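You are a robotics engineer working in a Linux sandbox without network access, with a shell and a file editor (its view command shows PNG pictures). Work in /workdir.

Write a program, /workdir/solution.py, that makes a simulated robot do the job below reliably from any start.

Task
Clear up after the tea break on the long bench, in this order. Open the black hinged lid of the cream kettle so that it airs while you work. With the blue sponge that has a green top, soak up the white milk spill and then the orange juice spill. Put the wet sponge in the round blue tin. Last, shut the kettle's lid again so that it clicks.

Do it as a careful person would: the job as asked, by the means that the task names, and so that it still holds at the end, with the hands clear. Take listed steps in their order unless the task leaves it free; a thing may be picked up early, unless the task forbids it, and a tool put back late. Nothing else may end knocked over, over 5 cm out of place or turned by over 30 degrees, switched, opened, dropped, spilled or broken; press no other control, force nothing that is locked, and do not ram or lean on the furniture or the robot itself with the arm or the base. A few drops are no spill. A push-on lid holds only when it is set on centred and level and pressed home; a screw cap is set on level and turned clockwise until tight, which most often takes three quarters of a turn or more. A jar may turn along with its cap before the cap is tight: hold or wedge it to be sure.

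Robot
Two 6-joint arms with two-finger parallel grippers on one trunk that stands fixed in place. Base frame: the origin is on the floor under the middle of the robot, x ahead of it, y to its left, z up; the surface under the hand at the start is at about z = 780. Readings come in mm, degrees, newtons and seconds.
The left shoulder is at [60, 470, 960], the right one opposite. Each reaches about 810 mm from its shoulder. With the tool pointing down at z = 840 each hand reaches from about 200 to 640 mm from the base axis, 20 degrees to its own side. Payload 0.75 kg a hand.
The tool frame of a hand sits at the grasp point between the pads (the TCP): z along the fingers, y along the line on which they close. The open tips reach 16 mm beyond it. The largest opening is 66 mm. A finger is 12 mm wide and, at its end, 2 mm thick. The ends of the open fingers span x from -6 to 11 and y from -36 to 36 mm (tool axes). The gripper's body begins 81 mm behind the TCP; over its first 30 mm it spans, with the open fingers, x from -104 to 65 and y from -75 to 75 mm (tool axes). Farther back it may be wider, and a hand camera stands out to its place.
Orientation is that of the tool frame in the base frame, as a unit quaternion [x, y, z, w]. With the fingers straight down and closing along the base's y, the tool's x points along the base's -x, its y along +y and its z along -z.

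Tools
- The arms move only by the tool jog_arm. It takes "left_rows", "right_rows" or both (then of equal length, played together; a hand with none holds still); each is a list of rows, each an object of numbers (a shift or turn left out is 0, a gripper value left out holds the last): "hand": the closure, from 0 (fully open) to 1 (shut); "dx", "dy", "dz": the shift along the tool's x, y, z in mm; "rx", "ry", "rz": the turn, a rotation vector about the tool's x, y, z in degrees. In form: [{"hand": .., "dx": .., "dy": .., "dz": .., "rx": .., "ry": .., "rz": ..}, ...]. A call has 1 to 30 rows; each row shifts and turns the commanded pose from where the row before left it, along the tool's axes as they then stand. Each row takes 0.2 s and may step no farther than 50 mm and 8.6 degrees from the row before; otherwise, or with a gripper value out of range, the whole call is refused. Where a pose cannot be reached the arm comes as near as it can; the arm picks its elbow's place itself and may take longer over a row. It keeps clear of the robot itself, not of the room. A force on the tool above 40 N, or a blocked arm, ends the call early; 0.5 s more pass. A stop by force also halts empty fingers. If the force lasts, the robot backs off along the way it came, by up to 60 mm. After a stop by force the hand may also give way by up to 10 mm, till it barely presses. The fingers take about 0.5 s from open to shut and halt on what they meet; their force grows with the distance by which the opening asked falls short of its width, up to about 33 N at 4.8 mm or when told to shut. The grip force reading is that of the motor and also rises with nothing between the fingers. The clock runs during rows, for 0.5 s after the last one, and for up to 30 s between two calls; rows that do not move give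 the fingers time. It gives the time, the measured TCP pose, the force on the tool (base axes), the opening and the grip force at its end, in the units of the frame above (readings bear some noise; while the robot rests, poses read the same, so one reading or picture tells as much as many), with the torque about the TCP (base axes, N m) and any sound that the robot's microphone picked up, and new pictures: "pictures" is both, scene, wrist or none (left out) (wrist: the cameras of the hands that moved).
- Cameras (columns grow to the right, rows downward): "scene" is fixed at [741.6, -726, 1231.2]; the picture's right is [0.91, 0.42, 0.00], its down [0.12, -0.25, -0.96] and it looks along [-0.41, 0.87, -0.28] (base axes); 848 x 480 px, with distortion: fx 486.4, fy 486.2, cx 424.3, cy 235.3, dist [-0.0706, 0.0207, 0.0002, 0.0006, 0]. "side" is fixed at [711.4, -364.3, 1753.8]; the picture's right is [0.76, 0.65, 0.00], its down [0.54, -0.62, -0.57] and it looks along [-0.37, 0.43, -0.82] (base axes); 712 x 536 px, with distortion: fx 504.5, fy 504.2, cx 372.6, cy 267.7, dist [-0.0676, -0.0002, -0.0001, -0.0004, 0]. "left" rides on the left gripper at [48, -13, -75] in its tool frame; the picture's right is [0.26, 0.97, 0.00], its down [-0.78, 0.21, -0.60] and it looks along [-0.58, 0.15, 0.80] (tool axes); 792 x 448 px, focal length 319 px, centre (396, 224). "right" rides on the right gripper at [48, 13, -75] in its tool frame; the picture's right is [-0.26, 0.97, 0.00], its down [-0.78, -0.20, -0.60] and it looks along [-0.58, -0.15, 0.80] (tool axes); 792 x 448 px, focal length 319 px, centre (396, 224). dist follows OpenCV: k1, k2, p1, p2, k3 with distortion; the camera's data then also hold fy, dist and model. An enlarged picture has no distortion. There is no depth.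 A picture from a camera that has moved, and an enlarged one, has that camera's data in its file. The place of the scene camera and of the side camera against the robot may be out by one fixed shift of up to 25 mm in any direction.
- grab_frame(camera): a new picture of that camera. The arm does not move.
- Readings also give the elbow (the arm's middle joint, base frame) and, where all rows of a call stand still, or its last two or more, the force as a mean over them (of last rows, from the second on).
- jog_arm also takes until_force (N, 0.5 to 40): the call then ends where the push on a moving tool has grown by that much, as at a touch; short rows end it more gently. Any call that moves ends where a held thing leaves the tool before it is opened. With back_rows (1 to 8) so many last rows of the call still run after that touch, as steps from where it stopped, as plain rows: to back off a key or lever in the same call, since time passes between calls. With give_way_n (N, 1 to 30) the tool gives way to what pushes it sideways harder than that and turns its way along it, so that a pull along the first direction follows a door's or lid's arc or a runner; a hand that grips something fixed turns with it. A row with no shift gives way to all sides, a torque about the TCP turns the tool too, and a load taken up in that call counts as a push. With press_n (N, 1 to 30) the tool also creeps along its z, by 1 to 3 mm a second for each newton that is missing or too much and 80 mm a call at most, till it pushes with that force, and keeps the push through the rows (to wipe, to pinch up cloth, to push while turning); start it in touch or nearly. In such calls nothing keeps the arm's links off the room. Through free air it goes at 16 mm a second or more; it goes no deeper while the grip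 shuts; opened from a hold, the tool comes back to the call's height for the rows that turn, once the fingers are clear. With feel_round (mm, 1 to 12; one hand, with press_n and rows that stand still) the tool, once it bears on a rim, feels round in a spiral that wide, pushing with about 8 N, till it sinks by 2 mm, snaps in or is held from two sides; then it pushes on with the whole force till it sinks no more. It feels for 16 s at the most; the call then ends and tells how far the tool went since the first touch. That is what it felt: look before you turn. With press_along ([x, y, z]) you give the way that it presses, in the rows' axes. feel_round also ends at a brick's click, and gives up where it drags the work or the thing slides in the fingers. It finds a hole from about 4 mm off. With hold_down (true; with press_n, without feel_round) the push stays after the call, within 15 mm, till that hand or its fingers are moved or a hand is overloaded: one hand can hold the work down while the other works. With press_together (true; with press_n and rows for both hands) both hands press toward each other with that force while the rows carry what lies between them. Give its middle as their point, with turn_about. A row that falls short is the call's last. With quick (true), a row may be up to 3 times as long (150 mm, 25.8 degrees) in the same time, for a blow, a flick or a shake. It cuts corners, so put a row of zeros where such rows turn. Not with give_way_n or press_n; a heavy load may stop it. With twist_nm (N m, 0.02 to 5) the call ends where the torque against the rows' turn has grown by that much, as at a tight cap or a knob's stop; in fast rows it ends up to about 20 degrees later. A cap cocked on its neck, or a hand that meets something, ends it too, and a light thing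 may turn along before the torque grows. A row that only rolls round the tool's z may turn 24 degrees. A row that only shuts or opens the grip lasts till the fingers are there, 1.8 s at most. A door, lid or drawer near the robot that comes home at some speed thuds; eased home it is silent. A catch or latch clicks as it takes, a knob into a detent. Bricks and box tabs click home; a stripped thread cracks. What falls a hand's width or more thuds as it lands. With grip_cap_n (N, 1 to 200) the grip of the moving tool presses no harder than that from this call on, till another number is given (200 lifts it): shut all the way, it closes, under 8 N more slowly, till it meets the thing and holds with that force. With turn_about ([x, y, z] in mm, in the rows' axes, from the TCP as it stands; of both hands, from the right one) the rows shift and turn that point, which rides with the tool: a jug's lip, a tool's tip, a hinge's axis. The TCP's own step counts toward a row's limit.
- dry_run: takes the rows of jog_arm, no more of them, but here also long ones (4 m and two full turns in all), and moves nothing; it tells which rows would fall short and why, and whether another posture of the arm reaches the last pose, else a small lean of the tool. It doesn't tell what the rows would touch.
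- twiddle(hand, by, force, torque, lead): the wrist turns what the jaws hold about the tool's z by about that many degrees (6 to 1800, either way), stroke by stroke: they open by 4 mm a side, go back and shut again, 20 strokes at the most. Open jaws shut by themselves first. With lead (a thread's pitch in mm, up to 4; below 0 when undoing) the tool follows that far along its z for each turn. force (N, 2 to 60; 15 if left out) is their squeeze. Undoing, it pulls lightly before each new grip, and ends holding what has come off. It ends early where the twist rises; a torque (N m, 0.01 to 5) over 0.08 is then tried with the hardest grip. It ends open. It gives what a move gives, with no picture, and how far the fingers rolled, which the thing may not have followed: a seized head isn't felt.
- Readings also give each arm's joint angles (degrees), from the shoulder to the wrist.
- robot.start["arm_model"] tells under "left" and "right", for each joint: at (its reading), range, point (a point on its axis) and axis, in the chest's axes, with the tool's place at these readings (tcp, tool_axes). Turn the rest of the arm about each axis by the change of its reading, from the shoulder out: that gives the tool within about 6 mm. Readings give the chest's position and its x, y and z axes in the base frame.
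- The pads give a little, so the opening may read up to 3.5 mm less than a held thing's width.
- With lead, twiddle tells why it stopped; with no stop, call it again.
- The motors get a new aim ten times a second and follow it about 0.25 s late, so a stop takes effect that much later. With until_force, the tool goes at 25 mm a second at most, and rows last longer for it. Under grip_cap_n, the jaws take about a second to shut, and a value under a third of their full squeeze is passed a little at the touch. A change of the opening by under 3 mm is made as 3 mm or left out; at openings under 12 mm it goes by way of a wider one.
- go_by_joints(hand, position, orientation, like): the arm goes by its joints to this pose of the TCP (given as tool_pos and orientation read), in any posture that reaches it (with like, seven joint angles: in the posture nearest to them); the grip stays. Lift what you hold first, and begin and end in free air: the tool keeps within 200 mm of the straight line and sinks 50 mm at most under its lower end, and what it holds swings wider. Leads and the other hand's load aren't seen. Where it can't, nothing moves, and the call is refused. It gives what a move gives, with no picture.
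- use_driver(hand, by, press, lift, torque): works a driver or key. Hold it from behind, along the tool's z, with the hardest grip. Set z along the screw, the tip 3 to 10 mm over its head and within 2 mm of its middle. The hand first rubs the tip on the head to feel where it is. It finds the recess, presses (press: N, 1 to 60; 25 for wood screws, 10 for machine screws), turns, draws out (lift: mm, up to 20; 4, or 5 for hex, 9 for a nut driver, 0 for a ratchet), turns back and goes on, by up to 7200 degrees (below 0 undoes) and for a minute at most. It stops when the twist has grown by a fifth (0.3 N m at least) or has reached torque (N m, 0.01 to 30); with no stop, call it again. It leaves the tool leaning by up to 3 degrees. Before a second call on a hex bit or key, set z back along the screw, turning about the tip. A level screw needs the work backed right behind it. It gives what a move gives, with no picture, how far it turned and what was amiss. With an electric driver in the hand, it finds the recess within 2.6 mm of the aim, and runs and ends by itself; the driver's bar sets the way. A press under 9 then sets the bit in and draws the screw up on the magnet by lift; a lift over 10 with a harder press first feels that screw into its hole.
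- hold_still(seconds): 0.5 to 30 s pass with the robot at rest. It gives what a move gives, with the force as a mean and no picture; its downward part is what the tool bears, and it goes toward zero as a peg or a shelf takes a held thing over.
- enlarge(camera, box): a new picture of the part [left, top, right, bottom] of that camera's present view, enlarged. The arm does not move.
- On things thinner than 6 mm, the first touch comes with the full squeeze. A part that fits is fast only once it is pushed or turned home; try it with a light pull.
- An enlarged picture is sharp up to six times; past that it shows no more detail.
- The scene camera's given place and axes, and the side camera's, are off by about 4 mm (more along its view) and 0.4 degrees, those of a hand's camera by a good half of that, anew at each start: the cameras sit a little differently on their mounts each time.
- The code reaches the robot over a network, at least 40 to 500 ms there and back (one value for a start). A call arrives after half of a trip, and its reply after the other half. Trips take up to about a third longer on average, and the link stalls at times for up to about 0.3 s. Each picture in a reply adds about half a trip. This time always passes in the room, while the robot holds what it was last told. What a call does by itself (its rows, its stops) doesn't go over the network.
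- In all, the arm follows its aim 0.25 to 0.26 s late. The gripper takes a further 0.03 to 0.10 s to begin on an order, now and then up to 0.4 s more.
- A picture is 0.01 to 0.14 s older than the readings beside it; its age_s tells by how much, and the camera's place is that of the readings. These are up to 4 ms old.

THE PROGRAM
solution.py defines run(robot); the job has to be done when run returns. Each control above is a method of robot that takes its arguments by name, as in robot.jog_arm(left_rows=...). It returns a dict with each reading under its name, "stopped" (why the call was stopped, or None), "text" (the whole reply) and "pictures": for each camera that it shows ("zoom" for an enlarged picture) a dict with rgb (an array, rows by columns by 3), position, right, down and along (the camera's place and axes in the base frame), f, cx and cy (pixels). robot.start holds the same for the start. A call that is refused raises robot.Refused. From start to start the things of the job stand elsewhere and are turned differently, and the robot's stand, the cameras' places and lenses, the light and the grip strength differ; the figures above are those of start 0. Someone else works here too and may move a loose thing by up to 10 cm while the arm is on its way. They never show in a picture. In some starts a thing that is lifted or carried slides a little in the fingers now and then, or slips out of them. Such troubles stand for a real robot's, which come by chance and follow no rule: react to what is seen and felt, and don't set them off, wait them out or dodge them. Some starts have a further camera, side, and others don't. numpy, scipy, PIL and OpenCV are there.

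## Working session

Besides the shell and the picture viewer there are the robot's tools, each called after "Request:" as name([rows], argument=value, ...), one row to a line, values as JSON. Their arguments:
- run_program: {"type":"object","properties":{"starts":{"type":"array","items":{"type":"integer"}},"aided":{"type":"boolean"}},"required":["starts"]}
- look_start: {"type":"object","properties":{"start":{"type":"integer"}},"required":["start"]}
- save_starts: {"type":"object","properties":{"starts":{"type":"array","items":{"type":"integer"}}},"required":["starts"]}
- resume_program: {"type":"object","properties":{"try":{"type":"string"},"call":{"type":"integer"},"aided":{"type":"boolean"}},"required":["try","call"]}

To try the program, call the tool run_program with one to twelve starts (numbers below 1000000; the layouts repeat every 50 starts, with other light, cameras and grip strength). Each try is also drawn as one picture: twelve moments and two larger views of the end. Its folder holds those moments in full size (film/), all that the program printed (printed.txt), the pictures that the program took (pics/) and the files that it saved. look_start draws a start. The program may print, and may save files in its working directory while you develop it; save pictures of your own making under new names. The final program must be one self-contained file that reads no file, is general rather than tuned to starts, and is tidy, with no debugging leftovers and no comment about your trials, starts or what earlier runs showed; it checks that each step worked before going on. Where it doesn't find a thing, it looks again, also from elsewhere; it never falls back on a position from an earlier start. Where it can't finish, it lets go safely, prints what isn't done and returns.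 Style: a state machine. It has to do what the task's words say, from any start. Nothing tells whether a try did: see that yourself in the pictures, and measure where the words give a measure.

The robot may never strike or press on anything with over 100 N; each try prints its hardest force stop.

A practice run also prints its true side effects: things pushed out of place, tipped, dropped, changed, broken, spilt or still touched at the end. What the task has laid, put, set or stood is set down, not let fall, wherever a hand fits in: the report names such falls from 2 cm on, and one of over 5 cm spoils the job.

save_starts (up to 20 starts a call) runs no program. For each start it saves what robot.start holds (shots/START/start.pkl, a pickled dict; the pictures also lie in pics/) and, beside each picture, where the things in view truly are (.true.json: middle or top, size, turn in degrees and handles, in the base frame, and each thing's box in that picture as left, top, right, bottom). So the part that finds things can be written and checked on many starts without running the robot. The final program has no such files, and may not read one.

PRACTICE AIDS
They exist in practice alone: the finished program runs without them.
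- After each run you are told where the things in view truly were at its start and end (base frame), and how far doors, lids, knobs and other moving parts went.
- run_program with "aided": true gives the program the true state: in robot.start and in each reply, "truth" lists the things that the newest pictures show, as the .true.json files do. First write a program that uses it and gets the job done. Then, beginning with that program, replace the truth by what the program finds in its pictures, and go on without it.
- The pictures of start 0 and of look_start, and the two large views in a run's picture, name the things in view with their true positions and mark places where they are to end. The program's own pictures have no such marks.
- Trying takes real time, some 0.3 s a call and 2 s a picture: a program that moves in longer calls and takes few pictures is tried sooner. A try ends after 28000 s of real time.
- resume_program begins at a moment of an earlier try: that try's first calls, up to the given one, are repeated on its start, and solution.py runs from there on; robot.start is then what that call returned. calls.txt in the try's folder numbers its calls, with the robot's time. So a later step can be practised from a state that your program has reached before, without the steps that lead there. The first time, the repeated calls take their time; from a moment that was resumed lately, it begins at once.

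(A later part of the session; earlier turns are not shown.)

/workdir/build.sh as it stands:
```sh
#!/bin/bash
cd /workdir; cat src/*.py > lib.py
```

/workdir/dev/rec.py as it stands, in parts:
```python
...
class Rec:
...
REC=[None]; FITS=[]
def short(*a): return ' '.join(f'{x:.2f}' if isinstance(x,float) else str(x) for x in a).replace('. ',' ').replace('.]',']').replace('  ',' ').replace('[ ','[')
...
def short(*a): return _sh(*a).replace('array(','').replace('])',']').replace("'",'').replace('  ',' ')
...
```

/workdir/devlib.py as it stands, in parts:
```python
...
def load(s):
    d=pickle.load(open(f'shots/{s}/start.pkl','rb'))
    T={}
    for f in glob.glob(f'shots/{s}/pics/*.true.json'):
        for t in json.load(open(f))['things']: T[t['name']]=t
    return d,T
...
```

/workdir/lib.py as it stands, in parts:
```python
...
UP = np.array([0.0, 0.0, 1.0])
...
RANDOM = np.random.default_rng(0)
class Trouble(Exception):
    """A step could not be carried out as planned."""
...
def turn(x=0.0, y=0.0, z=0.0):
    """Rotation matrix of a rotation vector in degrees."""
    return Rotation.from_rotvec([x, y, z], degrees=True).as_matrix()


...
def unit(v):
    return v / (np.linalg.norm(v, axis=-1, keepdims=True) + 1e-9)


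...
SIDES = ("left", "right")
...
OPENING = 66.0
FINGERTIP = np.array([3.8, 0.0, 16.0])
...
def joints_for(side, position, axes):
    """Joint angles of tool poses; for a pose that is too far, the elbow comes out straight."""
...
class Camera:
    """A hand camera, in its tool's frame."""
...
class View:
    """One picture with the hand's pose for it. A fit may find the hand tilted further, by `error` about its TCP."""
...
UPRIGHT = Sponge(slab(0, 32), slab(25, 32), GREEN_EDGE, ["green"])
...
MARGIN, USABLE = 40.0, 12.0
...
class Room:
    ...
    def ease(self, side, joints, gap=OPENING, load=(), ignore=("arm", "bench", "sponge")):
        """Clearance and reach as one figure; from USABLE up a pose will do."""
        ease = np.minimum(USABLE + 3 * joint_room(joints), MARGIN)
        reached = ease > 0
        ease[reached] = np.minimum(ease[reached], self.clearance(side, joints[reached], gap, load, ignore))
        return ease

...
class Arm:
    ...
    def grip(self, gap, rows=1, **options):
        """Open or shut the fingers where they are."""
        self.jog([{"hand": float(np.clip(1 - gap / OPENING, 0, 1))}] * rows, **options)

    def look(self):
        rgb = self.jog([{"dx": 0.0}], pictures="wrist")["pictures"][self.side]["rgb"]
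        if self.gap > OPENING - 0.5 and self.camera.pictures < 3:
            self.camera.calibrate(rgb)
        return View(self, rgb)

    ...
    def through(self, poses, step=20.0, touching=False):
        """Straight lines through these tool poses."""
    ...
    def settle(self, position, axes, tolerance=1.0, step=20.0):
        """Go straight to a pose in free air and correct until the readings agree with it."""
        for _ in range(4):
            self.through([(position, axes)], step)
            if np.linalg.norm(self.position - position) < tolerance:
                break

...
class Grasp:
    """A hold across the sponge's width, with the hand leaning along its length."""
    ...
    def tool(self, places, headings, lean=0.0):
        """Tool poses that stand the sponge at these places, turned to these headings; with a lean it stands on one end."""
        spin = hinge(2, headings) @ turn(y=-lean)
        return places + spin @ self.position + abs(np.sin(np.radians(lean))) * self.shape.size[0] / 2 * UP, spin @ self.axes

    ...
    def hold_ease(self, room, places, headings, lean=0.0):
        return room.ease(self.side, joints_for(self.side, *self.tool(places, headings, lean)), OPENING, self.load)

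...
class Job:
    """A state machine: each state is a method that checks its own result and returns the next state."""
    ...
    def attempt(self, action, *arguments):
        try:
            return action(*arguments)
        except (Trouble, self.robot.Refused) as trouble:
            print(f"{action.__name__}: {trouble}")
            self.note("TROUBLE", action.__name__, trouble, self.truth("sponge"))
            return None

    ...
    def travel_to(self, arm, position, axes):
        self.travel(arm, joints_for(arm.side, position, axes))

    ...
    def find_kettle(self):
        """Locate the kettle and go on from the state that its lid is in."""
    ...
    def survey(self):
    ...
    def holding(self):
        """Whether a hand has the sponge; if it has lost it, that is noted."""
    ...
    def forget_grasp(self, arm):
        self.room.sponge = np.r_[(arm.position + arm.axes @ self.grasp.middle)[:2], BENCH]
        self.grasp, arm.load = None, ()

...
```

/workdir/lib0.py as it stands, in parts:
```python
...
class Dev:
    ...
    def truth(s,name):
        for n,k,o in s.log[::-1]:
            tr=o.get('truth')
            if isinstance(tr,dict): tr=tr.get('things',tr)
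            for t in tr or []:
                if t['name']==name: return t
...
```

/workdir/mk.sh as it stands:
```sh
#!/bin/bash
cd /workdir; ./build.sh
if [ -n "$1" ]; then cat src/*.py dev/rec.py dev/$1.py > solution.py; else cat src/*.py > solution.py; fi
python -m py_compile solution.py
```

```bash
cd /workdir; cat > dev/e4.py <<'EOF'
def _ranked(self,shape):
    return sorted([(RANDOM.uniform(0,40),Grasp(s,shape,t)) for s,t in product(SIDES,Grasp.TILTS)],key=lambda e:-e[0])
def _over(self,leans,drop,out):
    grasp, arm = self.grasp, self.arms[self.grasp.side]
    spills = np.array([points.mean(0) for points in self.spills.values()])
    x, y, headings = (a.ravel() for a in np.meshgrid(np.arange(-30, 121, 30), np.arange(-30, 301, 30), np.arange(0, 360, 20)))
    places = spills.min(0) + np.c_[x, y, 0 * x]
    eases = np.array([np.min([grasp.hold_ease(self.room, places + up * UP, headings, l) for up,l in ((0,lean),(50,lean),(0,0))],0) for lean in leans])
    for chore in set(self.todo) & set(self.spills):
        eases[:, np.linalg.norm(places - self.spills[chore].mean(0), axis=1) < 150] = 0
    usable = eases.max(0) > USABLE
    if not usable.any(): raise Trouble("there is no place to set the sponge down")
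    places, headings, eases = places[usable], headings[usable], eases[:, usable]
    best = (eases.max(0) + RANDOM.uniform(0,25,len(places)) - np.linalg.norm(places - arm.position, axis=1) / 100).argmax()
    p0,a0=grasp.tool(places[best], headings[best])
    self.travel_to(arm, p0 + 25 * UP, a0); self.engaged = arm
    d=a0[:,1]*RANDOM.choice([-1,1])*14
    arm.through([(p0+k*d-10*UP,a0) for k in (1,-1,1)],8,touching=True)
    arm.through([(p0+30*UP,a0)])
    position, axes = grasp.tool(places[best], headings[best], leans[eases[:, best].argmax()]); position=position+drop*UP
    arm.settle(position+20*UP,axes,2.0)
    arm.through([(position, axes)], 8, touching=True)
    rec=dict(lean=leans[eases[:, best].argmax()],drop=drop,side=arm.side,tilt=grasp.tilt,up=grasp.shape is UPRIGHT,gap=arm.gap,low=dict(REC[0].T['sponge']),pics=[])
    out.append(rec)
    self.forget_grasp(arm)
    arm.grip(OPENING,5)
    for up in (0,15,30,45):
        if up: arm.through([(position+up*UP,axes)],8,touching=True)
        v=arm.look(); rec['pics'].append(dict(up=up,rgb=REC[0].log[-1][2]['pictures'][arm.side]['rgb'],lens=arm.camera.lens,T=dict(REC[0].T['sponge']),pos=arm.position,axes=arm.axes))
    for k in range(3):
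        if self.truth('sponge')[2]<803: break
        arm.grip(0,2); g=arm.gap
        if g<10: arm.grip(OPENING,5); break
        arm.through([(position+15*UP,axes)],8,touching=True); arm.grip(OPENING,5)
        arm.through([(position+45*UP,axes)],8,touching=True)
        rec.setdefault('again',[]).append((g,self.truth('sponge')[2]))
    arm.through([(position+70*UP,axes)],8,touching=True)
    self.engaged=None
    return True
def run(robot):
    global RANDOM
    r=REC[0]=Rec(robot); j=r.job=Job(r); RANDOM=np.random.default_rng(int(robot.start['pictures']['left']['rgb'].sum())%1000)
    Job.ranked_grasps=_ranked
    out=[]
    try:
        j.find_kettle(); j.todo.remove('open'); j.survey()
        n=0
        for k in range(70):
            if j.holding():
                ok=j.attempt(_over,j,*[((0,),6),((0,),14),((20,-20),5)][n%3],out); n+=1
                if n>=9: break
            else: ok=j.attempt(j.pick_sponge if j.sponge else j.find_sponge)
            if ok is None: j.attempt(j.recover)
    finally:
        pickle.dump(out,open('drops.pkl','wb'))
EOF
./mk.sh e4
```

```text
(no output)
```

Request:
run_program(starts=[3,9,18,25,31,34], aided=true)

```text
start 3: the program ran to its end; ended at 509 s after 267 calls; force stops 0; side effects: none; picture: runs/033_start3/film.png
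truly, at the start (base frame, mm): kettle lid middle [331.0, -303.0, 979.0], turned to -0.0 degrees (shut 0.0, open 82.0); sponge middle [288.0, 104.0, 796.0]; biscuit tin middle [590.0, -89.0, 822.0], turned -6.0 degrees; kettle middle [330.0, -331.0, 878.0], turned -90.0 degrees; old television middle [622.0, 590.0, 1272.0], turned -90.0 degrees; kettle switch middle [233.0, -355.0, 802.0], turned to -0.0 degrees (shut 0.0, open 14.0); yellow pot middle [350.0, -490.0, 830.0], turned -180.0 degrees
truly, at the end (base frame, mm): kettle lid middle [331.0, -303.0, 979.0], turned to -0.0 degrees (shut 0.0, open 82.0); sponge middle [294.0, 175.0, 796.0]; biscuit tin middle [590.0, -89.0, 822.0], turned -6.0 degrees; kettle middle [330.0, -331.0, 878.0], turned -90.0 degrees; kettle switch middle [233.0, -355.0, 802.0], turned to -0.0 degrees (shut 0.0, open 14.0); yellow pot middle [350.0, -490.0, 830.0], turned -180.0 degrees
truly, parts that move: kettle lid turns from 0 (shut) to 82 (open) degrees: -0 at the start, -0 to -0 on the way, -0 at the end; kettle switch turns from 0 (shut) to 14 (open) degrees: -0 at the start, -0 to -0 on the way, -0 at the end

start 9: the program ran to its end; ended at 618 s after 266 calls; force stops 0; side effects: none; picture: runs/033_start9/film.png
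truly, at the start (base frame, mm): kettle lid middle [331.0, -153.0, 979.0], turned to -0.0 degrees (shut 0.0, open 82.0); sponge middle [322.0, 333.0, 796.0]; biscuit tin middle [583.0, -22.0, 822.0], turned -112.0 degrees; kettle middle [330.0, -181.0, 878.0], turned -90.0 degrees; kettle switch middle [233.0, -205.0, 802.0], turned to -0.0 degrees (shut 0.0, open 14.0); yellow pot middle [350.0, -340.0, 830.0], turned -180.0 degrees
truly, at the end (base frame, mm): kettle lid middle [331.0, -153.0, 979.0], turned to -0.0 degrees (shut 0.0, open 82.0); sponge middle [331.0, 353.0, 796.0]; biscuit tin middle [583.0, -22.0, 822.0], turned -112.0 degrees; kettle middle [330.0, -181.0, 878.0], turned -90.0 degrees; kettle switch middle [233.0, -205.0, 802.0], turned to -0.0 degrees (shut 0.0, open 14.0)
truly, parts that move: kettle lid turns from 0 (shut) to 82 (open) degrees: -0 at the start, -0 to -0 on the way, -0 at the end; kettle switch turns from 0 (shut) to 14 (open) degrees: -0 at the start, -0 to -0 on the way, -0 at the end

start 18: the program ran to its end; ended at 634 s after 266 calls; force stops 0; side effects: none; picture: runs/033_start18/film.png
truly, at the start (base frame, mm): kettle lid middle [330.0, -254.0, 979.0], turned to -0.0 degrees (shut 0.0, open 82.0); sponge middle [256.0, 211.0, 796.0]; biscuit tin middle [570.0, -163.0, 822.0], turned 121.0 degrees; kettle middle [330.0, -282.0, 878.0], turned -90.0 degrees; old television middle [623.0, 640.0, 1272.0], turned -90.0 degrees; kettle switch middle [233.0, -306.0, 802.0], turned to -0.0 degrees (shut 0.0, open 14.0); yellow pot middle [350.0, -440.0, 830.0], turned 180.0 degrees
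truly, at the end (base frame, mm): kettle lid middle [330.0, -254.0, 979.0], turned to -0.0 degrees (shut 0.0, open 82.0); sponge middle [330.0, 238.0, 796.0]; biscuit tin middle [570.0, -163.0, 822.0], turned 121.0 degrees; kettle middle [330.0, -282.0, 878.0], turned -90.0 degrees; kettle switch middle [233.0, -306.0, 802.0], turned to -0.0 degrees (shut 0.0, open 14.0); yellow pot middle [350.0, -440.0, 830.0], turned 180.0 degrees
truly, parts that move: kettle lid turns from 0 (shut) to 82 (open) degrees: -0 at the start, -0 to -0 on the way, -0 at the end; kettle switch turns from 0 (shut) to 14 (open) degrees: -0 at the start, -0 to -0 on the way, -0 at the end

start 25: the program ran to its end; ended at 516 s after 266 calls; force stops 0; side effects: none; picture: runs/033_start25/film.png
truly, at the start (base frame, mm): kettle lid middle [330.0, -304.0, 979.0], turned to -0.0 degrees (shut 0.0, open 82.0); sponge middle [255.0, 31.0, 796.0]; biscuit tin middle [572.0, -179.0, 822.0], turned -111.0 degrees; old television middle [623.0, 590.0, 1272.0], turned -90.0 degrees; kettle middle [330.0, -332.0, 878.0], turned -90.0 degrees; kettle switch middle [233.0, -356.0, 802.0], turned to -0.0 degrees (shut 0.0, open 14.0); yellow pot middle [350.0, -490.0, 830.0], turned 180.0 degrees
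truly, at the end (base frame, mm): kettle lid middle [330.0, -304.0, 979.0], turned to -0.0 degrees (shut 0.0, open 82.0); sponge middle [327.0, 195.0, 796.0]; biscuit tin middle [572.0, -179.0, 822.0], turned -111.0 degrees; kettle middle [330.0, -332.0, 878.0], turned -90.0 degrees
truly, parts that move: kettle lid turns from 0 (shut) to 82 (open) degrees: -0 at the start, -0 to -0 on the way, -0 at the end; kettle switch turns from 0 (shut) to 14 (open) degrees: -0 at the start, -0 to -0 on the way, -0 at the end

start 31: the program ran to its end; ended at 510 s after 265 calls; force stops 0; side effects: sponge was let fall 5 cm into its place; picture: runs/033_start31/film.png
truly, at the start (base frame, mm): kettle lid middle [330.0, -254.0, 979.0], turned to -0.0 degrees (shut 0.0, open 82.0); sponge middle [310.0, 88.0, 796.0]; biscuit tin middle [584.0, -235.0, 822.0], turned -176.0 degrees; kettle middle [330.0, -282.0, 878.0], turned -90.0 degrees; kettle switch middle [233.0, -306.0, 802.0], turned to -0.0 degrees (shut 0.0, open 14.0); old television middle [623.0, 640.0, 1272.0], turned -90.0 degrees; yellow pot middle [350.0, -440.0, 830.0], turned 180.0 degrees
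truly, at the end (base frame, mm): kettle lid middle [330.0, -254.0, 979.0], turned to -0.0 degrees (shut 0.0, open 82.0); sponge middle [227.0, 293.0, 796.0]; biscuit tin middle [584.0, -235.0, 822.0], turned -176.0 degrees; kettle middle [330.0, -282.0, 878.0], turned -90.0 degrees
truly, parts that move: kettle lid turns from 0 (shut) to 82 (open) degrees: -0 at the start, -0 to -0 on the way, -0 at the end; kettle switch turns from 0 (shut) to 14 (open) degrees: -0 at the start, -0 to -0 on the way, -0 at the end

start 34: the program ran to its end; ended at 403 s after 212 calls; force stops 0; side effects: sink sponge was dropped, not set down; sponge was let fall 16 cm into its place; picture: runs/033_start34/film.png
truly, at the start (base frame, mm): kettle lid middle [331.0, -253.0, 979.0], turned to -0.0 degrees (shut 0.0, open 82.0); sponge middle [353.0, 244.0, 796.0]; biscuit tin middle [546.0, -136.0, 822.0], turned 165.0 degrees; kettle middle [330.0, -281.0, 878.0], turned -90.0 degrees; old television middle [622.0, 640.0, 1272.0], turned -90.0 degrees; kettle switch middle [233.0, -305.0, 802.0], turned to -0.0 degrees (shut 0.0, open 14.0); yellow pot middle [350.0, -440.0, 830.0], turned -180.0 degrees
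truly, at the end (base frame, mm): kettle lid middle [331.0, -253.0, 979.0], turned to -0.0 degrees (shut 0.0, open 82.0); sponge middle [237.0, 264.0, 796.0]; biscuit tin middle [546.0, -136.0, 822.0], turned 165.0 degrees; kettle middle [330.0, -281.0, 878.0], turned -90.0 degrees; kettle switch middle [233.0, -305.0, 802.0], turned to -0.0 degrees (shut 0.0, open 14.0); yellow pot middle [350.0, -440.0, 830.0], turned -180.0 degrees
truly, parts that move: kettle lid turns from 0 (shut) to 82 (open) degrees: -0 at the start, -0 to -0 on the way, -0 at the end; kettle switch turns from 0 (shut) to 14 (open) degrees: -0 at the start, -0 to -0 on the way, -0 at the end
pick_sponge: neither hand gets at the sponge
pick_sponge: neither hand gets at the sponge
pick_sponge: neither hand gets at the sponge
pick_sponge: neither hand gets at the sponge
pick_sponge: neither hand gets at the sponge
pick_sponge: neither hand gets at the sponge
pick_sponge: neither hand gets at the sponge
pick_sponge: neither hand gets at the sponge
pick_sponge: neither hand gets at the sponge
pick_sponge: neither hand gets at the sponge
pick_sponge: neither hand gets at the sponge
pick_sponge: neither hand gets at the sponge
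pick_sponge: neither hand gets at the sponge
pick_sponge: neither hand gets at the sponge
pick_sponge: neither hand gets at the sponge
pick_sponge: neither hand gets at the sponge
pick_sponge: neither hand gets at the sponge
pick_sponge: neither hand gets at the sponge
pick_sponge: neither hand gets at the sponge
pick_sponge: neither hand gets at the sponge
pick_sponge: neither hand gets at the sponge
pick_sponge: neither hand gets at the sponge
pick_sponge: neither hand gets at the sponge
pick_sponge: neither hand gets at the sponge
pick_sponge: neither hand gets at the sponge
```

```bash
cd /workdir; cat > t27.py <<'EOF'
import pickle,glob,sys,numpy as np
np.set_printoptions(precision=0,suppress=True,linewidth=200)
for run in sorted(glob.glob(f'runs/{sys.argv[1]}_*')):
    D=pickle.load(open(run+'/drops.pkl','rb'))
    for k,d in enumerate(D):
        print(run[5:],k,d['side'][0],'tilt',d['tilt'],'lean',d['lean'],'drop',d['drop'],'' if d['up'] else 'NOTUP','gap',round(d['gap']),'z',int(d['low']['centre'][2]-796),[int(p['T']['centre'][2]-796) for p in d['pics']],d.get('again',''))
print(D[0]['low'])
EOF
python t27.py 033
```

```text
033_start18 0 l tilt -20 lean 0 drop 6  gap 49 z 4 [0, 0, 0, 0] 
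033_start18 1 l tilt 0 lean 0 drop 14  gap 50 z 14 [0, 0, 0, 0] 
033_start18 2 l tilt -20 lean -20 drop 5  gap 48 z 20 [0, 0, 0, 0] 
033_start18 3 l tilt -20 lean 0 drop 6  gap 50 z 4 [0, 6, 14, 22] 
033_start18 4 l tilt 15 lean 0 drop 14  gap 46 z 11 [0, 9, 0, 0] 
033_start18 5 l tilt -35 lean 20 drop 5  gap 50 z 19 [0, 0, 0, 0] 
033_start18 6 l tilt -35 lean 0 drop 6  gap 52 z 5 [0, 0, 0, 0] 
033_start18 7 l tilt 0 lean 0 drop 14  gap 51 z 14 [0, 9, 23, 0] 
033_start18 8 l tilt 0 lean -20 drop 5  gap 50 z 19 [0, 0, 0, 0] 
033_start25 0 l tilt 15 lean 0 drop 6  gap 49 z 2 [0, 0, 0, 0] 
033_start25 1 l tilt -35 lean 0 drop 14  gap 52 z 15 [0, 0, 0, 0] 
033_start25 2 l tilt -20 lean 20 drop 5  gap 51 z 24 [0, 0, 0, 0] 
033_start25 3 l tilt 0 lean 0 drop 6  gap 48 z 1 [0, 2, 10, 24] 
033_start25 4 l tilt 0 lean 0 drop 14  gap 52 z 15 [0, 0, 0, 0] 
033_start25 5 l tilt 0 lean -20 drop 5  gap 52 z 21 [0, 0, 0, 0] 
033_start25 6 l tilt 0 lean 0 drop 6  gap 52 z 8 [0, 2, 10, 23] 
033_start25 7 l tilt 30 lean 0 drop 14  gap 53 z 22 [0, 0, 0, 0] 
033_start25 8 l tilt -20 lean 20 drop 5  gap 48 z 18 [0, 0, 0, 0] 
033_start3 0 l tilt 15 lean 0 drop 6  gap 52 z 7 [0, 0, 0, 0] 
033_start3 1 l tilt 0 lean 0 drop 14  gap 49 z 12 [0, 0, 0, 0] 
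033_start3 2 l tilt 0 lean 20 drop 5  gap 50 z 21 [0, 0, 0, 0] 
033_start3 3 l tilt -20 lean 0 drop 6  gap 52 z 7 [0, 3, 12, 27] 
033_start3 4 l tilt 15 lean 0 drop 14  gap 46 z 10 [0, 7, 19, 35] 
033_start3 5 l tilt 0 lean -20 drop 5  gap 50 z 19 [0, 0, 0, 0] 
033_start3 6 l tilt 0 lean 0 drop 6  gap 49 z 5 [0, 2, 10, 23] 
033_start3 7 l tilt -20 lean 0 drop 14  gap 50 z 14 [0, 0, 0, 0] 
033_start3 8 l tilt -20 lean 20 drop 5  gap 49 z 16 [0, 0, 0, 0] 
033_start31 0 l tilt 15 lean 0 drop 6  gap 50 z 7 [0, 0, 0, 0] 
033_start31 1 l tilt 15 lean 0 drop 14  gap 50 z 14 [0, 0, 0, 0] 
033_start31 2 l tilt 15 lean -20 drop 5  gap 52 z 23 [0, 0, 0, 0] 
033_start31 3 l tilt 0 lean 0 drop 6  gap 48 z 3 [0, 0, 0, 0] 
033_start31 4 l tilt -20 lean 0 drop 14  gap 52 z 16 [0, 0, 0, 0] 
033_start31 5 l tilt -35 lean 20 drop 5  gap 51 z 19 [0, 0, 0, 0] 
033_start31 6 l tilt -35 lean 0 drop 6  gap 54 z 7 [0, 0, 0, 0] 
033_start31 7 l tilt 15 lean 0 drop 14  gap 52 z 16 [0, 0, 0, 0] 
033_start31 8 l tilt -20 lean 20 drop 5  gap 50 z 19 [6, 21, 36, 51] [(16.0, np.float64(796.0))]
033_start34 0 l tilt 30 lean 0 drop 6  gap 53 z 7 [0, 4, 0, 0] 
033_start34 1 l tilt -35 lean 0 drop 14  gap 54 z 16 [0, 0, 0, 0] 
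033_start34 2 l tilt 40 lean -20 drop 5  gap 52 z 20 [0, 0, 0, 0] 
033_start34 3 l tilt -20 lean 0 drop 6  gap 50 z 5 [0, 4, 0, 0] 
033_start34 4 l tilt 0 lean 0 drop 14  gap 52 z 16 [0, 0, 0, 0] 
033_start34 5 l tilt -35 lean 20 drop 5  gap 51 z 20 [4, 19, 34, 50] 
033_start9 0 l tilt -35 lean 0 drop 6  gap 52 z 7 [0, 0, 0, 0] 
033_start9 1 l tilt 15 lean 0 drop 14  gap 50 z 15 [0, 0, 0, 0] 
033_start9 2 l tilt -35 lean 20 drop 5  gap 52 z 17 [0, 0, 0, 0] 
033_start9 3 l tilt -20 lean 0 drop 6  gap 51 z 6 [0, 0, 0, 0] 
033_start9 4 l tilt 40 lean 0 drop 14  gap 52 z 13 [0, 0, 0, 0] 
033_start9 5 l tilt -35 lean -20 drop 5  gap 51 z 18 [0, 0, 0, 0] 
033_start9 6 l tilt 40 lean 0 drop 6  gap 54 z 7 [0, 0, 0, 0] 
033_start9 7 l tilt 40 lean 0 drop 14  gap 54 z 13 [0, 0, 0, 0] 
033_start9 8 l tilt -20 lean -20 drop 5  gap 52 z 20 [0, 0, 0, 0] 
{'name': 'sponge', 'centre': [299.0, 328.0, 803.0], 'corners': [[313.0, 276.0, 790.0], [352.0, 323.0, 790.0], [284.0, 380.0, 815.0], [245.0, 333.0, 789.0]], 'top_z': 819.0}
```

```bash
cd /workdir; cat > t28.py <<'EOF'
import pickle,sys,numpy as np,cv2
rows=[]
for a in sys.argv[1:]:
    run,k=a.split(':'); d=pickle.load(open(f'runs/{run}/drops.pkl','rb'))[int(k)]
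    rows.append(np.hstack([cv2.resize((255*(p['rgb'][60:420,130:660,::-1]/255)**.6).astype(np.uint8),(400,272)) for p in d['pics']]))
    for p in d['pics'][:2]:
        print(a,p['up'],((np.array(p['T']['centre'])-p['pos'])@p['axes']).round(),p['T'])
cv2.imwrite('v/a.png',np.vstack(rows))
EOF
python t28.py 033_start31:8 033_start34:5 033_start3:3 033_start3:5
```

```text
033_start31:8 0 [-2.  5. 27.] {'name': 'sponge', 'centre': [328.0, 248.0, 802.0], 'corners': [[336.0, 195.0, 791.0], [374.0, 275.0, 789.0], [320.0, 302.0, 812.0], [281.0, 221.0, 814.0]], 'top_z': 819.0}
033_start31:8 15 [-1.  3. 28.] {'name': 'sponge', 'centre': [327.0, 248.0, 817.0], 'corners': [[336.0, 194.0, 806.0], [374.0, 275.0, 805.0], [319.0, 301.0, 828.0], [281.0, 220.0, 829.0]], 'top_z': 835.0}
033_start34:5 0 [-4. 11. 30.] {'name': 'sponge', 'centre': [332.0, 254.0, 800.0], 'corners': [[307.0, 206.0, 811.0], [369.0, 214.0, 792.0], [357.0, 302.0, 788.0], [295.0, 295.0, 808.0]], 'top_z': 819.0}
033_start34:5 15 [-5. 11. 31.] {'name': 'sponge', 'centre': [332.0, 251.0, 815.0], 'corners': [[307.0, 203.0, 826.0], [369.0, 211.0, 808.0], [357.0, 299.0, 804.0], [295.0, 292.0, 823.0]], 'top_z': 835.0}
033_start3:3 0 [ 2. -3. 18.] {'name': 'sponge', 'centre': [322.0, 203.0, 796.0], 'corners': [[327.0, 150.0, 783.0], [370.0, 228.0, 783.0], [317.0, 257.0, 797.0], [274.0, 178.0, 809.0]], 'top_z': 812.0}
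033_start3:3 15 [-4. -5. 28.] {'name': 'sponge', 'centre': [319.0, 202.0, 799.0], 'corners': [[319.0, 148.0, 808.0], [369.0, 222.0, 811.0], [318.0, 257.0, 790.0], [268.0, 183.0, 788.0]], 'top_z': 818.0}
033_start3:5 0 [-2. -3. 30.] {'name': 'sponge', 'centre': [291.0, 237.0, 796.0], 'corners': [[263.0, 192.0, 809.0], [345.0, 229.0, 809.0], [320.0, 283.0, 783.0], [238.0, 246.0, 797.0]], 'top_z': 812.0}
033_start3:5 15 [-7. -6. 45.] {'name': 'sponge', 'centre': [291.0, 238.0, 796.0], 'corners': [[263.0, 192.0, 809.0], [344.0, 229.0, 783.0], [320.0, 283.0, 809.0], [238.0, 246.0, 809.0]], 'top_z': 812.0}
```

View /workdir/v/a.png

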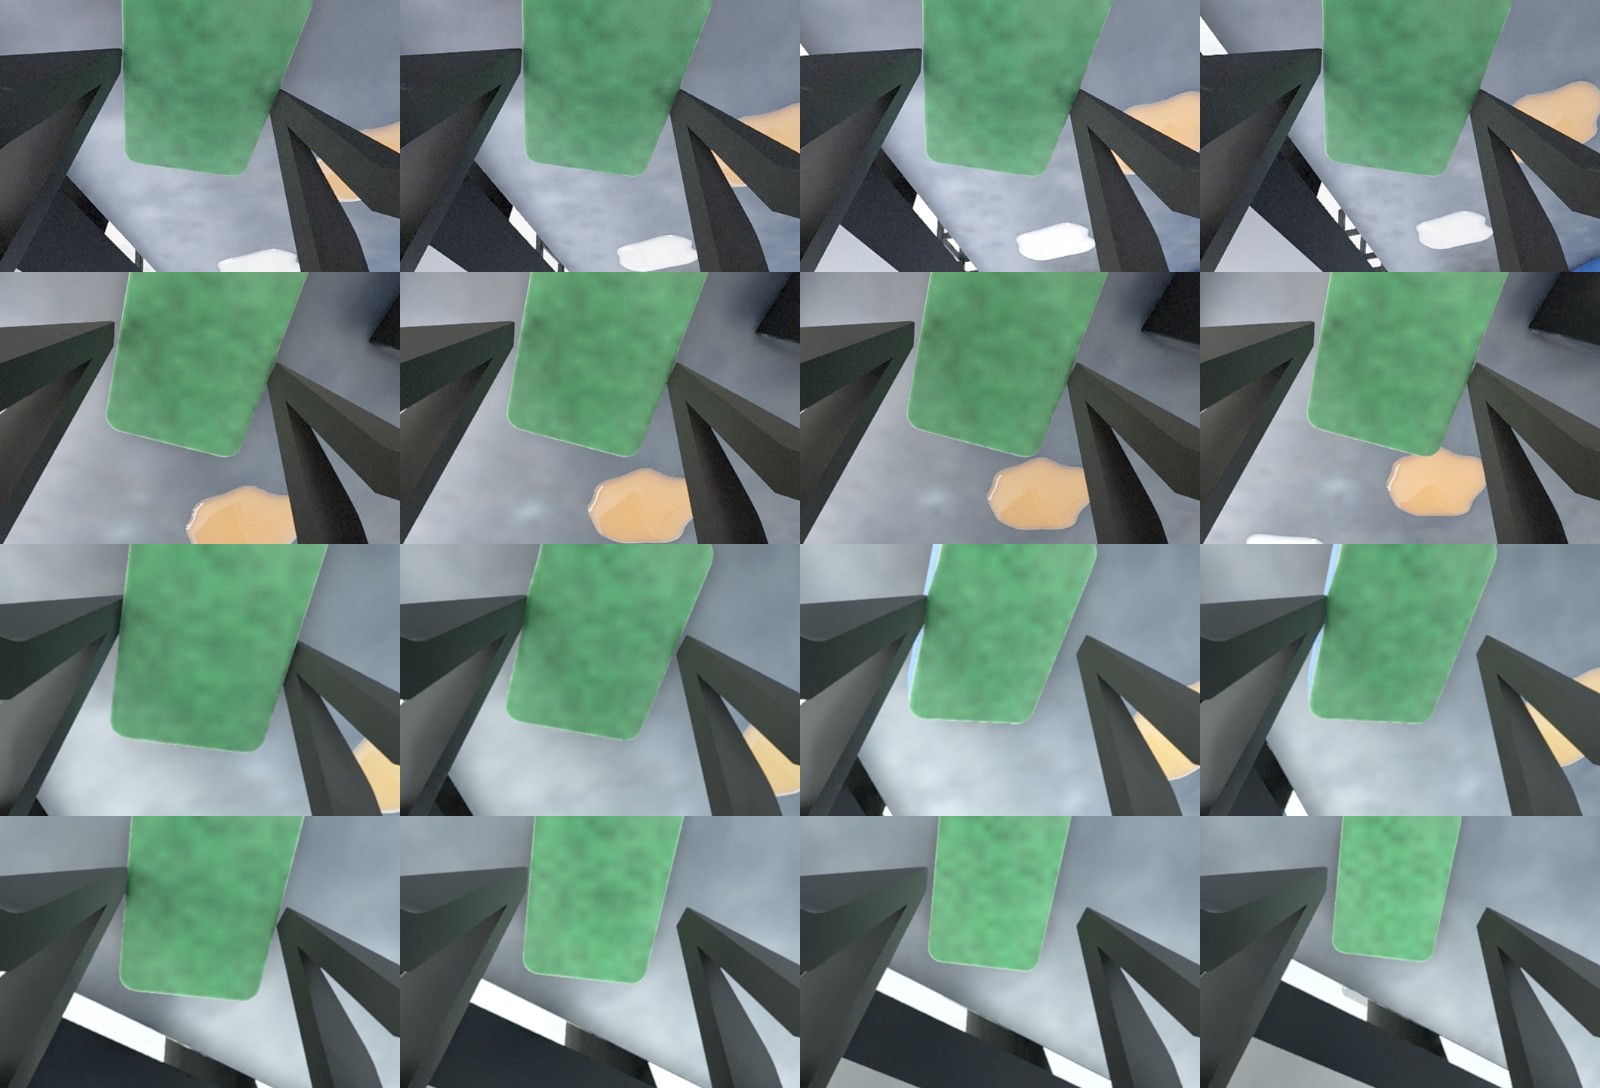

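```bash
cd /workdir; cat > t29.py <<'EOF'
from lib import *
import pickle,glob,sys
class A: pass
def view(d,p):
    a=A(); a.side=d['side']; a.camera=Camera(a.side); a.camera.lens=p['lens']; a.motors=None; a.position,a.axes=p['pos'],p['axes']; a.gap=66
    return View(a,p['rgb'])
for run in sorted(glob.glob(f'runs/{sys.argv[1]}_*')):
    for k,d in enumerate(pickle.load(open(run+'/drops.pkl','rb'))):
        V=[view(d,p) for p in d['pics']]; M=[(v.green|v.foam)&~v.hidden for v in V]; M=[v.green&~v.hidden for v in V]
        z=[int(p['T']['centre'][2]-796) for p in d['pics']]
        iou=[(a&b).sum()/((a|b).sum()+1) for a,b in zip(M,M[1:])]; ar=[b.sum()/(a.sum()+1) for a,b in zip(M,M[1:])]
        print(run[9:],k,d['tilt'],z,' '.join(f'{x:.2f}' for x in iou),'|',' '.join(f'{x:.2f}' for x in ar),'|',M[2].sum()//1000,M[3].sum()//1000)
EOF
python t29.py 033
```

```text
start18 0 -20 [0, 0, 0, 0] 0.79 0.80 0.82 | 0.79 0.80 0.82 | 47 39
start18 1 0 [0, 0, 0, 0] 0.79 0.81 0.83 | 0.81 0.81 0.83 | 42 35
start18 2 -20 [0, 0, 0, 0] 0.79 0.79 0.80 | 0.79 0.79 0.80 | 36 29
start18 3 -20 [0, 6, 14, 22] 0.90 0.79 0.70 | 0.90 0.86 0.75 | 55 41
start18 4 15 [0, 9, 0, 0] 0.85 0.65 0.80 | 0.85 0.65 0.80 | 36 29
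start18 5 -35 [0, 0, 0, 0] 0.79 0.81 0.82 | 0.79 0.81 0.82 | 37 31
start18 6 -35 [0, 0, 0, 0] 0.81 0.77 0.80 | 0.81 0.77 0.80 | 45 36
start18 7 0 [0, 9, 23, 0] 0.82 0.99 0.61 | 0.87 1.00 0.61 | 58 35
start18 8 0 [0, 0, 0, 0] 0.80 0.81 0.81 | 0.80 0.81 0.81 | 40 33
start25 0 15 [0, 0, 0, 0] 0.80 0.77 0.79 | 0.85 0.80 0.79 | 46 36
start25 1 -35 [0, 0, 0, 0] 0.77 0.80 0.80 | 0.78 0.80 0.80 | 41 32
start25 2 -20 [0, 0, 0, 0] 0.83 0.81 0.84 | 0.83 0.83 0.84 | 38 32
start25 3 0 [0, 2, 10, 24] 0.82 0.85 0.95 | 0.82 0.86 0.96 | 53 51
start25 4 0 [0, 0, 0, 0] 0.80 0.81 0.83 | 0.80 0.81 0.83 | 42 35
start25 5 0 [0, 0, 0, 0] 0.79 0.82 0.82 | 0.79 0.82 0.82 | 40 33
start25 6 0 [0, 2, 10, 23] 0.84 0.88 0.94 | 0.85 0.88 0.94 | 53 50
start25 7 30 [0, 0, 0, 0] 0.74 0.74 0.76 | 0.84 0.74 0.76 | 35 26
start25 8 -20 [0, 0, 0, 0] 0.82 0.82 0.83 | 0.83 0.83 0.84 | 37 31
start3 0 15 [0, 0, 0, 0] 0.77 0.78 0.81 | 0.83 0.83 0.81 | 45 37
start3 1 0 [0, 0, 0, 0] 0.79 0.80 0.83 | 0.79 0.80 0.83 | 41 34
start3 2 0 [0, 0, 0, 0] 0.79 0.77 0.79 | 0.85 0.82 0.80 | 37 30
start3 3 -20 [0, 3, 12, 27] 0.81 0.86 1.00 | 0.82 0.86 1.00 | 52 52
start3 4 15 [0, 7, 19, 35] 0.77 0.90 0.98 | 0.82 0.90 1.01 | 46 47
start3 5 0 [0, 0, 0, 0] 0.79 0.81 0.82 | 0.79 0.81 0.82 | 39 32
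start3 6 0 [0, 2, 10, 23] 0.79 0.87 0.98 | 0.79 0.88 0.99 | 52 51
start3 7 -20 [0, 0, 0, 0] 0.80 0.80 0.80 | 0.80 0.80 0.80 | 41 33
start3 8 -20 [0, 0, 0, 0] 0.80 0.83 0.84 | 0.82 0.83 0.84 | 39 33
start31 0 15 [0, 0, 0, 0] 0.78 0.79 0.79 | 0.81 0.81 0.79 | 41 32
start31 1 15 [0, 0, 0, 0] 0.78 0.79 0.80 | 0.79 0.79 0.80 | 36 29
start31 2 15 [0, 0, 0, 0] 0.82 0.82 0.85 | 0.82 0.82 0.85 | 36 31
start31 3 0 [0, 0, 0, 0] 0.80 0.81 0.83 | 0.81 0.81 0.83 | 44 37
start31 4 -20 [0, 0, 0, 0] 0.82 0.79 0.81 | 0.82 0.79 0.81 | 39 32
start31 5 -35 [0, 0, 0, 0] 0.79 0.81 0.83 | 0.79 0.81 0.83 | 34 28
start31 6 -35 [0, 0, 0, 0] 0.81 0.78 0.79 | 0.81 0.78 0.79 | 43 34
start31 7 15 [0, 0, 0, 0] 0.77 0.81 0.79 | 0.80 0.82 0.79 | 37 29
start31 8 -20 [6, 21, 36, 51] 1.00 1.00 1.00 | 1.00 1.00 1.00 | 57 57
start34 0 30 [0, 4, 0, 0] 0.71 0.62 0.74 | 0.91 0.76 0.74 | 39 29
start34 1 -35 [0, 0, 0, 0] 0.77 0.78 0.79 | 0.77 0.78 0.79 | 40 32
start34 2 40 [0, 0, 0, 0] 0.74 0.78 0.79 | 0.76 0.79 0.79 | 33 26
start34 3 -20 [0, 4, 0, 0] 0.82 0.69 0.81 | 0.82 0.71 0.81 | 43 35
start34 4 0 [0, 0, 0, 0] 0.77 0.82 0.83 | 0.77 0.82 0.83 | 41 34
start34 5 -35 [4, 19, 34, 50] 0.99 1.00 1.00 | 0.99 1.00 1.00 | 60 60
start9 0 -35 [0, 0, 0, 0] 0.82 0.77 0.79 | 0.82 0.77 0.79 | 39 31
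start9 1 15 [0, 0, 0, 0] 0.77 0.78 0.81 | 0.83 0.80 0.81 | 36 29
start9 2 -35 [0, 0, 0, 0] 0.80 0.81 0.84 | 0.80 0.81 0.84 | 34 29
start9 3 -20 [0, 0, 0, 0] 0.81 0.82 0.81 | 0.81 0.82 0.81 | 43 34
start9 4 40 [0, 0, 0, 0] 0.53 0.72 0.68 | 1.23 0.80 0.68 | 31 21
start9 5 -35 [0, 0, 0, 0] 0.76 0.80 0.82 | 0.81 0.82 0.82 | 31 25
start9 6 40 [0, 0, 0, 0] 0.40 0.64 0.74 | 1.54 1.05 0.80 | 35 28
start9 7 40 [0, 0, 0, 0] 0.45 0.73 0.72 | 1.33 0.78 0.72 | 30 21
start9 8 -20 [0, 0, 0, 0] 0.79 0.80 0.82 | 0.79 0.80 0.82 | 32 26
```

```bash
cd /workdir; cat > dev/e4.py <<'EOF'
def _ranked(self,shape):
    return sorted([(RANDOM.uniform(0,40),Grasp(s,shape,t)) for s,t in product(SIDES,Grasp.TILTS)],key=lambda e:-e[0])
def _exit(arm,position,axes,finger):
    across=unit(axes[:,1]*[1,1,0])*finger; pad=FINGERTIP+[0,finger*33,0]; tip=position+axes@pad; poses=[]
    for roll,aside,above in ((0,-4,2),(22,-4,4),(22,8,4),(22,8,30),(0,0,45)):
        a=turn(*np.cross(UP,across)*roll)@axes; poses.append((tip+aside*across+above*UP-a@pad,a))
    return poses
def _over(self,way,out):
    leans,drop={'M':((0,),3),'P':((0,),3),'L':((20,-20),3),'N':((20,-20),12)}[way]
    grasp, arm = self.grasp, self.arms[self.grasp.side]
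    spills = np.array([points.mean(0) for points in self.spills.values()])
    x, y, headings = (a.ravel() for a in np.meshgrid(np.arange(0, 121, 30), np.arange(-30, 301, 30), np.arange(0, 360, 20)))
    places = spills.min(0) + np.c_[x, y, 0 * x]
    eases = np.array([np.min([grasp.hold_ease(self.room, places + up * UP, headings, l) for up,l in ((0,lean),(50,lean),(0,0))],0) for lean in leans])
    for chore in set(self.todo) & set(self.spills):
        eases[:, np.linalg.norm(places - self.spills[chore].mean(0), axis=1) < 140] = 0
    usable = eases.max(0) > USABLE
    if not usable.any(): raise Trouble("there is no place to set the sponge down")
    places, headings, eases = places[usable], headings[usable], eases[:, usable]
    best = (eases.max(0) + RANDOM.uniform(0,25,len(places)) - np.linalg.norm(places - arm.position, axis=1) / 100).argmax()
    p0,a0=grasp.tool(places[best], headings[best])
    self.travel_to(arm, p0 + 25 * UP, a0); self.engaged = arm
    d=a0[:,1]*RANDOM.choice([-1,1])*14
    arm.through([(p0+k*d-10*UP,a0) for k in (1,-1,1)],8,touching=True)
    position, axes = grasp.tool(places[best], headings[best], leans[eases[:, best].argmax()]); position=position+drop*UP
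    arm.through([(p0+30*UP,a0),(position+20*UP,axes)])
    arm.through([(position, axes)], 8, touching=True)
    z=lambda: int(self.truth('sponge')[2]-796)
    rec=[way,arm.side[0],grasp.tilt,'' if grasp.shape is UPRIGHT else 'NOTUP',z()]; out.append(rec)
    self.forget_grasp(arm)
    t=REC[0].clock; arm.grip(OPENING,1,**({'grip_cap_n':200} if way in 'LN' else {})); rec+=['t',round(REC[0].clock-t,1),arm.gap]; arm.grip(OPENING,2); rec+=['open',z()]
    def mirror(p):
        ways=[_exit(arm,p,axes,f) for f in (-1,1)]
        arm.through(max(ways,key=lambda w: self.room.ease(arm.side,joints_for(arm.side,np.array([q for q,_ in w]),np.array([a for _,a in w]))).min()),8,touching=True)
    if way=='M': mirror(position)
    else: arm.through([(position+40*UP,axes)],8,touching=True)
    rec+=['up',z()]
    for k in range(4):
        if z()<4 or z()==16: break
        how=RANDOM.choice(['press','shut'])
        if how=='press':
            low=position+(p0[2]-position[2]+2)*UP
            arm.through([(low,axes)],8,touching=True); mirror(low)
        else:
            arm.through([(position+(p0[2]-position[2]+32)*UP,axes)],8,touching=True); arm.grip(0,1,grip_cap_n=200); how+=str(round(arm.gap)); arm.grip(OPENING,3)
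            arm.through([(position+45*UP,axes)],8,touching=True)
        rec+=[str(how),z()]
    arm.through([(position+70*UP,axes)],8,touching=True)
    self.engaged=None
    return True
def run(robot):
    global RANDOM
    r=REC[0]=Rec(robot); j=r.job=Job(r); RANDOM=np.random.default_rng(int(robot.start['pictures']['left']['rgb'].sum())%1000)
    Job.ranked_grasps=_ranked
    out=[]
    try:
        j.find_kettle(); j.todo.remove('open'); j.survey()
        n=bad=0
        for k in range(150):
            if j.holding():
                ok=j.attempt(_over,j,'MPLN'[n%4],out); n+=1
                if n>=24: break
            else: ok=j.attempt(j.pick_sponge if j.sponge else j.find_sponge)
            if ok is None:
                j.attempt(j.recover); bad+=1
                if bad>4: break
    finally:
        open('drops.txt','w').write('\n'.join(short(*o) for o in out)+'\n')
EOF
./mk.sh e4
```

```text
(no output)
```

Request:
run_program(starts=[3,9,18,25], aided=true)

```text
start 3: the program ran to its end; ended at 1921 s after 857 calls; force stops 0; side effects: none; picture: runs/034_start3/film.png
truly, at the start (base frame, mm): kettle lid middle [331.0, -303.0, 979.0], turned to -0.0 degrees (shut 0.0, open 82.0); sponge middle [288.0, 104.0, 796.0]; biscuit tin middle [590.0, -89.0, 822.0], turned -6.0 degrees; kettle middle [330.0, -331.0, 878.0], turned -90.0 degrees; old television middle [622.0, 590.0, 1272.0], turned -90.0 degrees; kettle switch middle [233.0, -355.0, 802.0], turned to -0.0 degrees (shut 0.0, open 14.0); yellow pot middle [350.0, -490.0, 830.0], turned -180.0 degrees
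truly, at the end (base frame, mm): kettle lid middle [331.0, -303.0, 979.0], turned to -0.0 degrees (shut 0.0, open 82.0); sponge middle [350.0, 242.0, 813.0]; biscuit tin middle [590.0, -89.0, 822.0], turned -6.0 degrees; kettle middle [330.0, -331.0, 878.0], turned -90.0 degrees; kettle switch middle [233.0, -355.0, 802.0], turned to -0.0 degrees (shut 0.0, open 14.0); yellow pot middle [350.0, -490.0, 830.0], turned -180.0 degrees
truly, parts that move: kettle lid turns from 0 (shut) to 82 (open) degrees: -0 at the start, -0 to -0 on the way, -0 at the end; kettle switch turns from 0 (shut) to 14 (open) degrees: -0 at the start, -0 to -0 on the way, -0 at the end
pick_sponge: the left arm does not reach that far
pick_sponge: the sponge is not where it was
pick_sponge: the sponge is not where it was
pick_sponge: the sponge is not where it was

start 9: the program ran to its end; ended at 1604 s after 554 calls; force stops 0; side effects: none; picture: runs/034_start9/film.png
truly, at the start (base frame, mm): kettle lid middle [331.0, -153.0, 979.0], turned to -0.0 degrees (shut 0.0, open 82.0); sponge middle [322.0, 333.0, 796.0]; biscuit tin middle [583.0, -22.0, 822.0], turned -112.0 degrees; kettle middle [330.0, -181.0, 878.0], turned -90.0 degrees; kettle switch middle [233.0, -205.0, 802.0], turned to -0.0 degrees (shut 0.0, open 14.0); yellow pot middle [350.0, -340.0, 830.0], turned -180.0 degrees
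truly, at the end (base frame, mm): kettle lid middle [331.0, -153.0, 979.0], turned to -0.0 degrees (shut 0.0, open 82.0); sponge middle [334.0, 357.0, 796.0]; biscuit tin middle [583.0, -22.0, 822.0], turned -112.0 degrees; kettle middle [330.0, -181.0, 878.0], turned -90.0 degrees; kettle switch middle [233.0, -205.0, 802.0], turned to -0.0 degrees (shut 0.0, open 14.0)
truly, parts that move: kettle lid turns from 0 (shut) to 82 (open) degrees: -0 at the start, -0 to -0 on the way, -0 at the end; kettle switch turns from 0 (shut) to 14 (open) degrees: -0 at the start, -0 to -0 on the way, -0 at the end

start 18: the program ran to its end; ended at 1681 s after 566 calls; force stops 0; side effects: sink sponge was dropped, not set down; sponge was let fall 17 cm into its place; picture: runs/034_start18/film.png
truly, at the start (base frame, mm): kettle lid middle [330.0, -254.0, 979.0], turned to -0.0 degrees (shut 0.0, open 82.0); sponge middle [256.0, 211.0, 796.0]; biscuit tin middle [570.0, -163.0, 822.0], turned 121.0 degrees; kettle middle [330.0, -282.0, 878.0], turned -90.0 degrees; old television middle [623.0, 640.0, 1272.0], turned -90.0 degrees; kettle switch middle [233.0, -306.0, 802.0], turned to -0.0 degrees (shut 0.0, open 14.0); yellow pot middle [350.0, -440.0, 830.0], turned 180.0 degrees
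truly, at the end (base frame, mm): kettle lid middle [330.0, -254.0, 979.0], turned to -0.0 degrees (shut 0.0, open 82.0); sponge middle [329.0, 264.0, 796.0]; biscuit tin middle [570.0, -163.0, 822.0], turned 121.0 degrees; kettle middle [330.0, -282.0, 878.0], turned -90.0 degrees; kettle switch middle [233.0, -306.0, 802.0], turned to -0.0 degrees (shut 0.0, open 14.0); yellow pot middle [350.0, -440.0, 830.0], turned 180.0 degrees
truly, parts that move: kettle lid turns from 0 (shut) to 82 (open) degrees: -0 at the start, -0 to -0 on the way, -0 at the end; kettle switch turns from 0 (shut) to 14 (open) degrees: -0 at the start, -0 to -0 on the way, -0 at the end

start 25: the program ran to its end; ended at 1634 s after 604 calls; force stops 0; side effects: sponge was let fall 2 cm into its place; picture: runs/034_start25/film.png
truly, at the start (base frame, mm): kettle lid middle [330.0, -304.0, 979.0], turned to -0.0 degrees (shut 0.0, open 82.0); sponge middle [255.0, 31.0, 796.0]; biscuit tin middle [572.0, -179.0, 822.0], turned -111.0 degrees; old television middle [623.0, 590.0, 1272.0], turned -90.0 degrees; kettle middle [330.0, -332.0, 878.0], turned -90.0 degrees; kettle switch middle [233.0, -356.0, 802.0], turned to -0.0 degrees (shut 0.0, open 14.0); yellow pot middle [350.0, -490.0, 830.0], turned 180.0 degrees
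truly, at the end (base frame, mm): kettle lid middle [330.0, -304.0, 979.0], turned to -0.0 degrees (shut 0.0, open 82.0); sponge middle [323.0, 197.0, 796.0]; biscuit tin middle [572.0, -179.0, 822.0], turned -111.0 degrees; kettle middle [330.0, -332.0, 878.0], turned -90.0 degrees
truly, parts that move: kettle lid turns from 0 (shut) to 82 (open) degrees: -0 at the start, -0 to -0 on the way, -0 at the end; kettle switch turns from 0 (shut) to 14 (open) degrees: -0 at the start, -0 to -0 on the way, -0 at the end
pick_sponge: the sponge is not where it was
pick_sponge: the left arm does not reach that far
```

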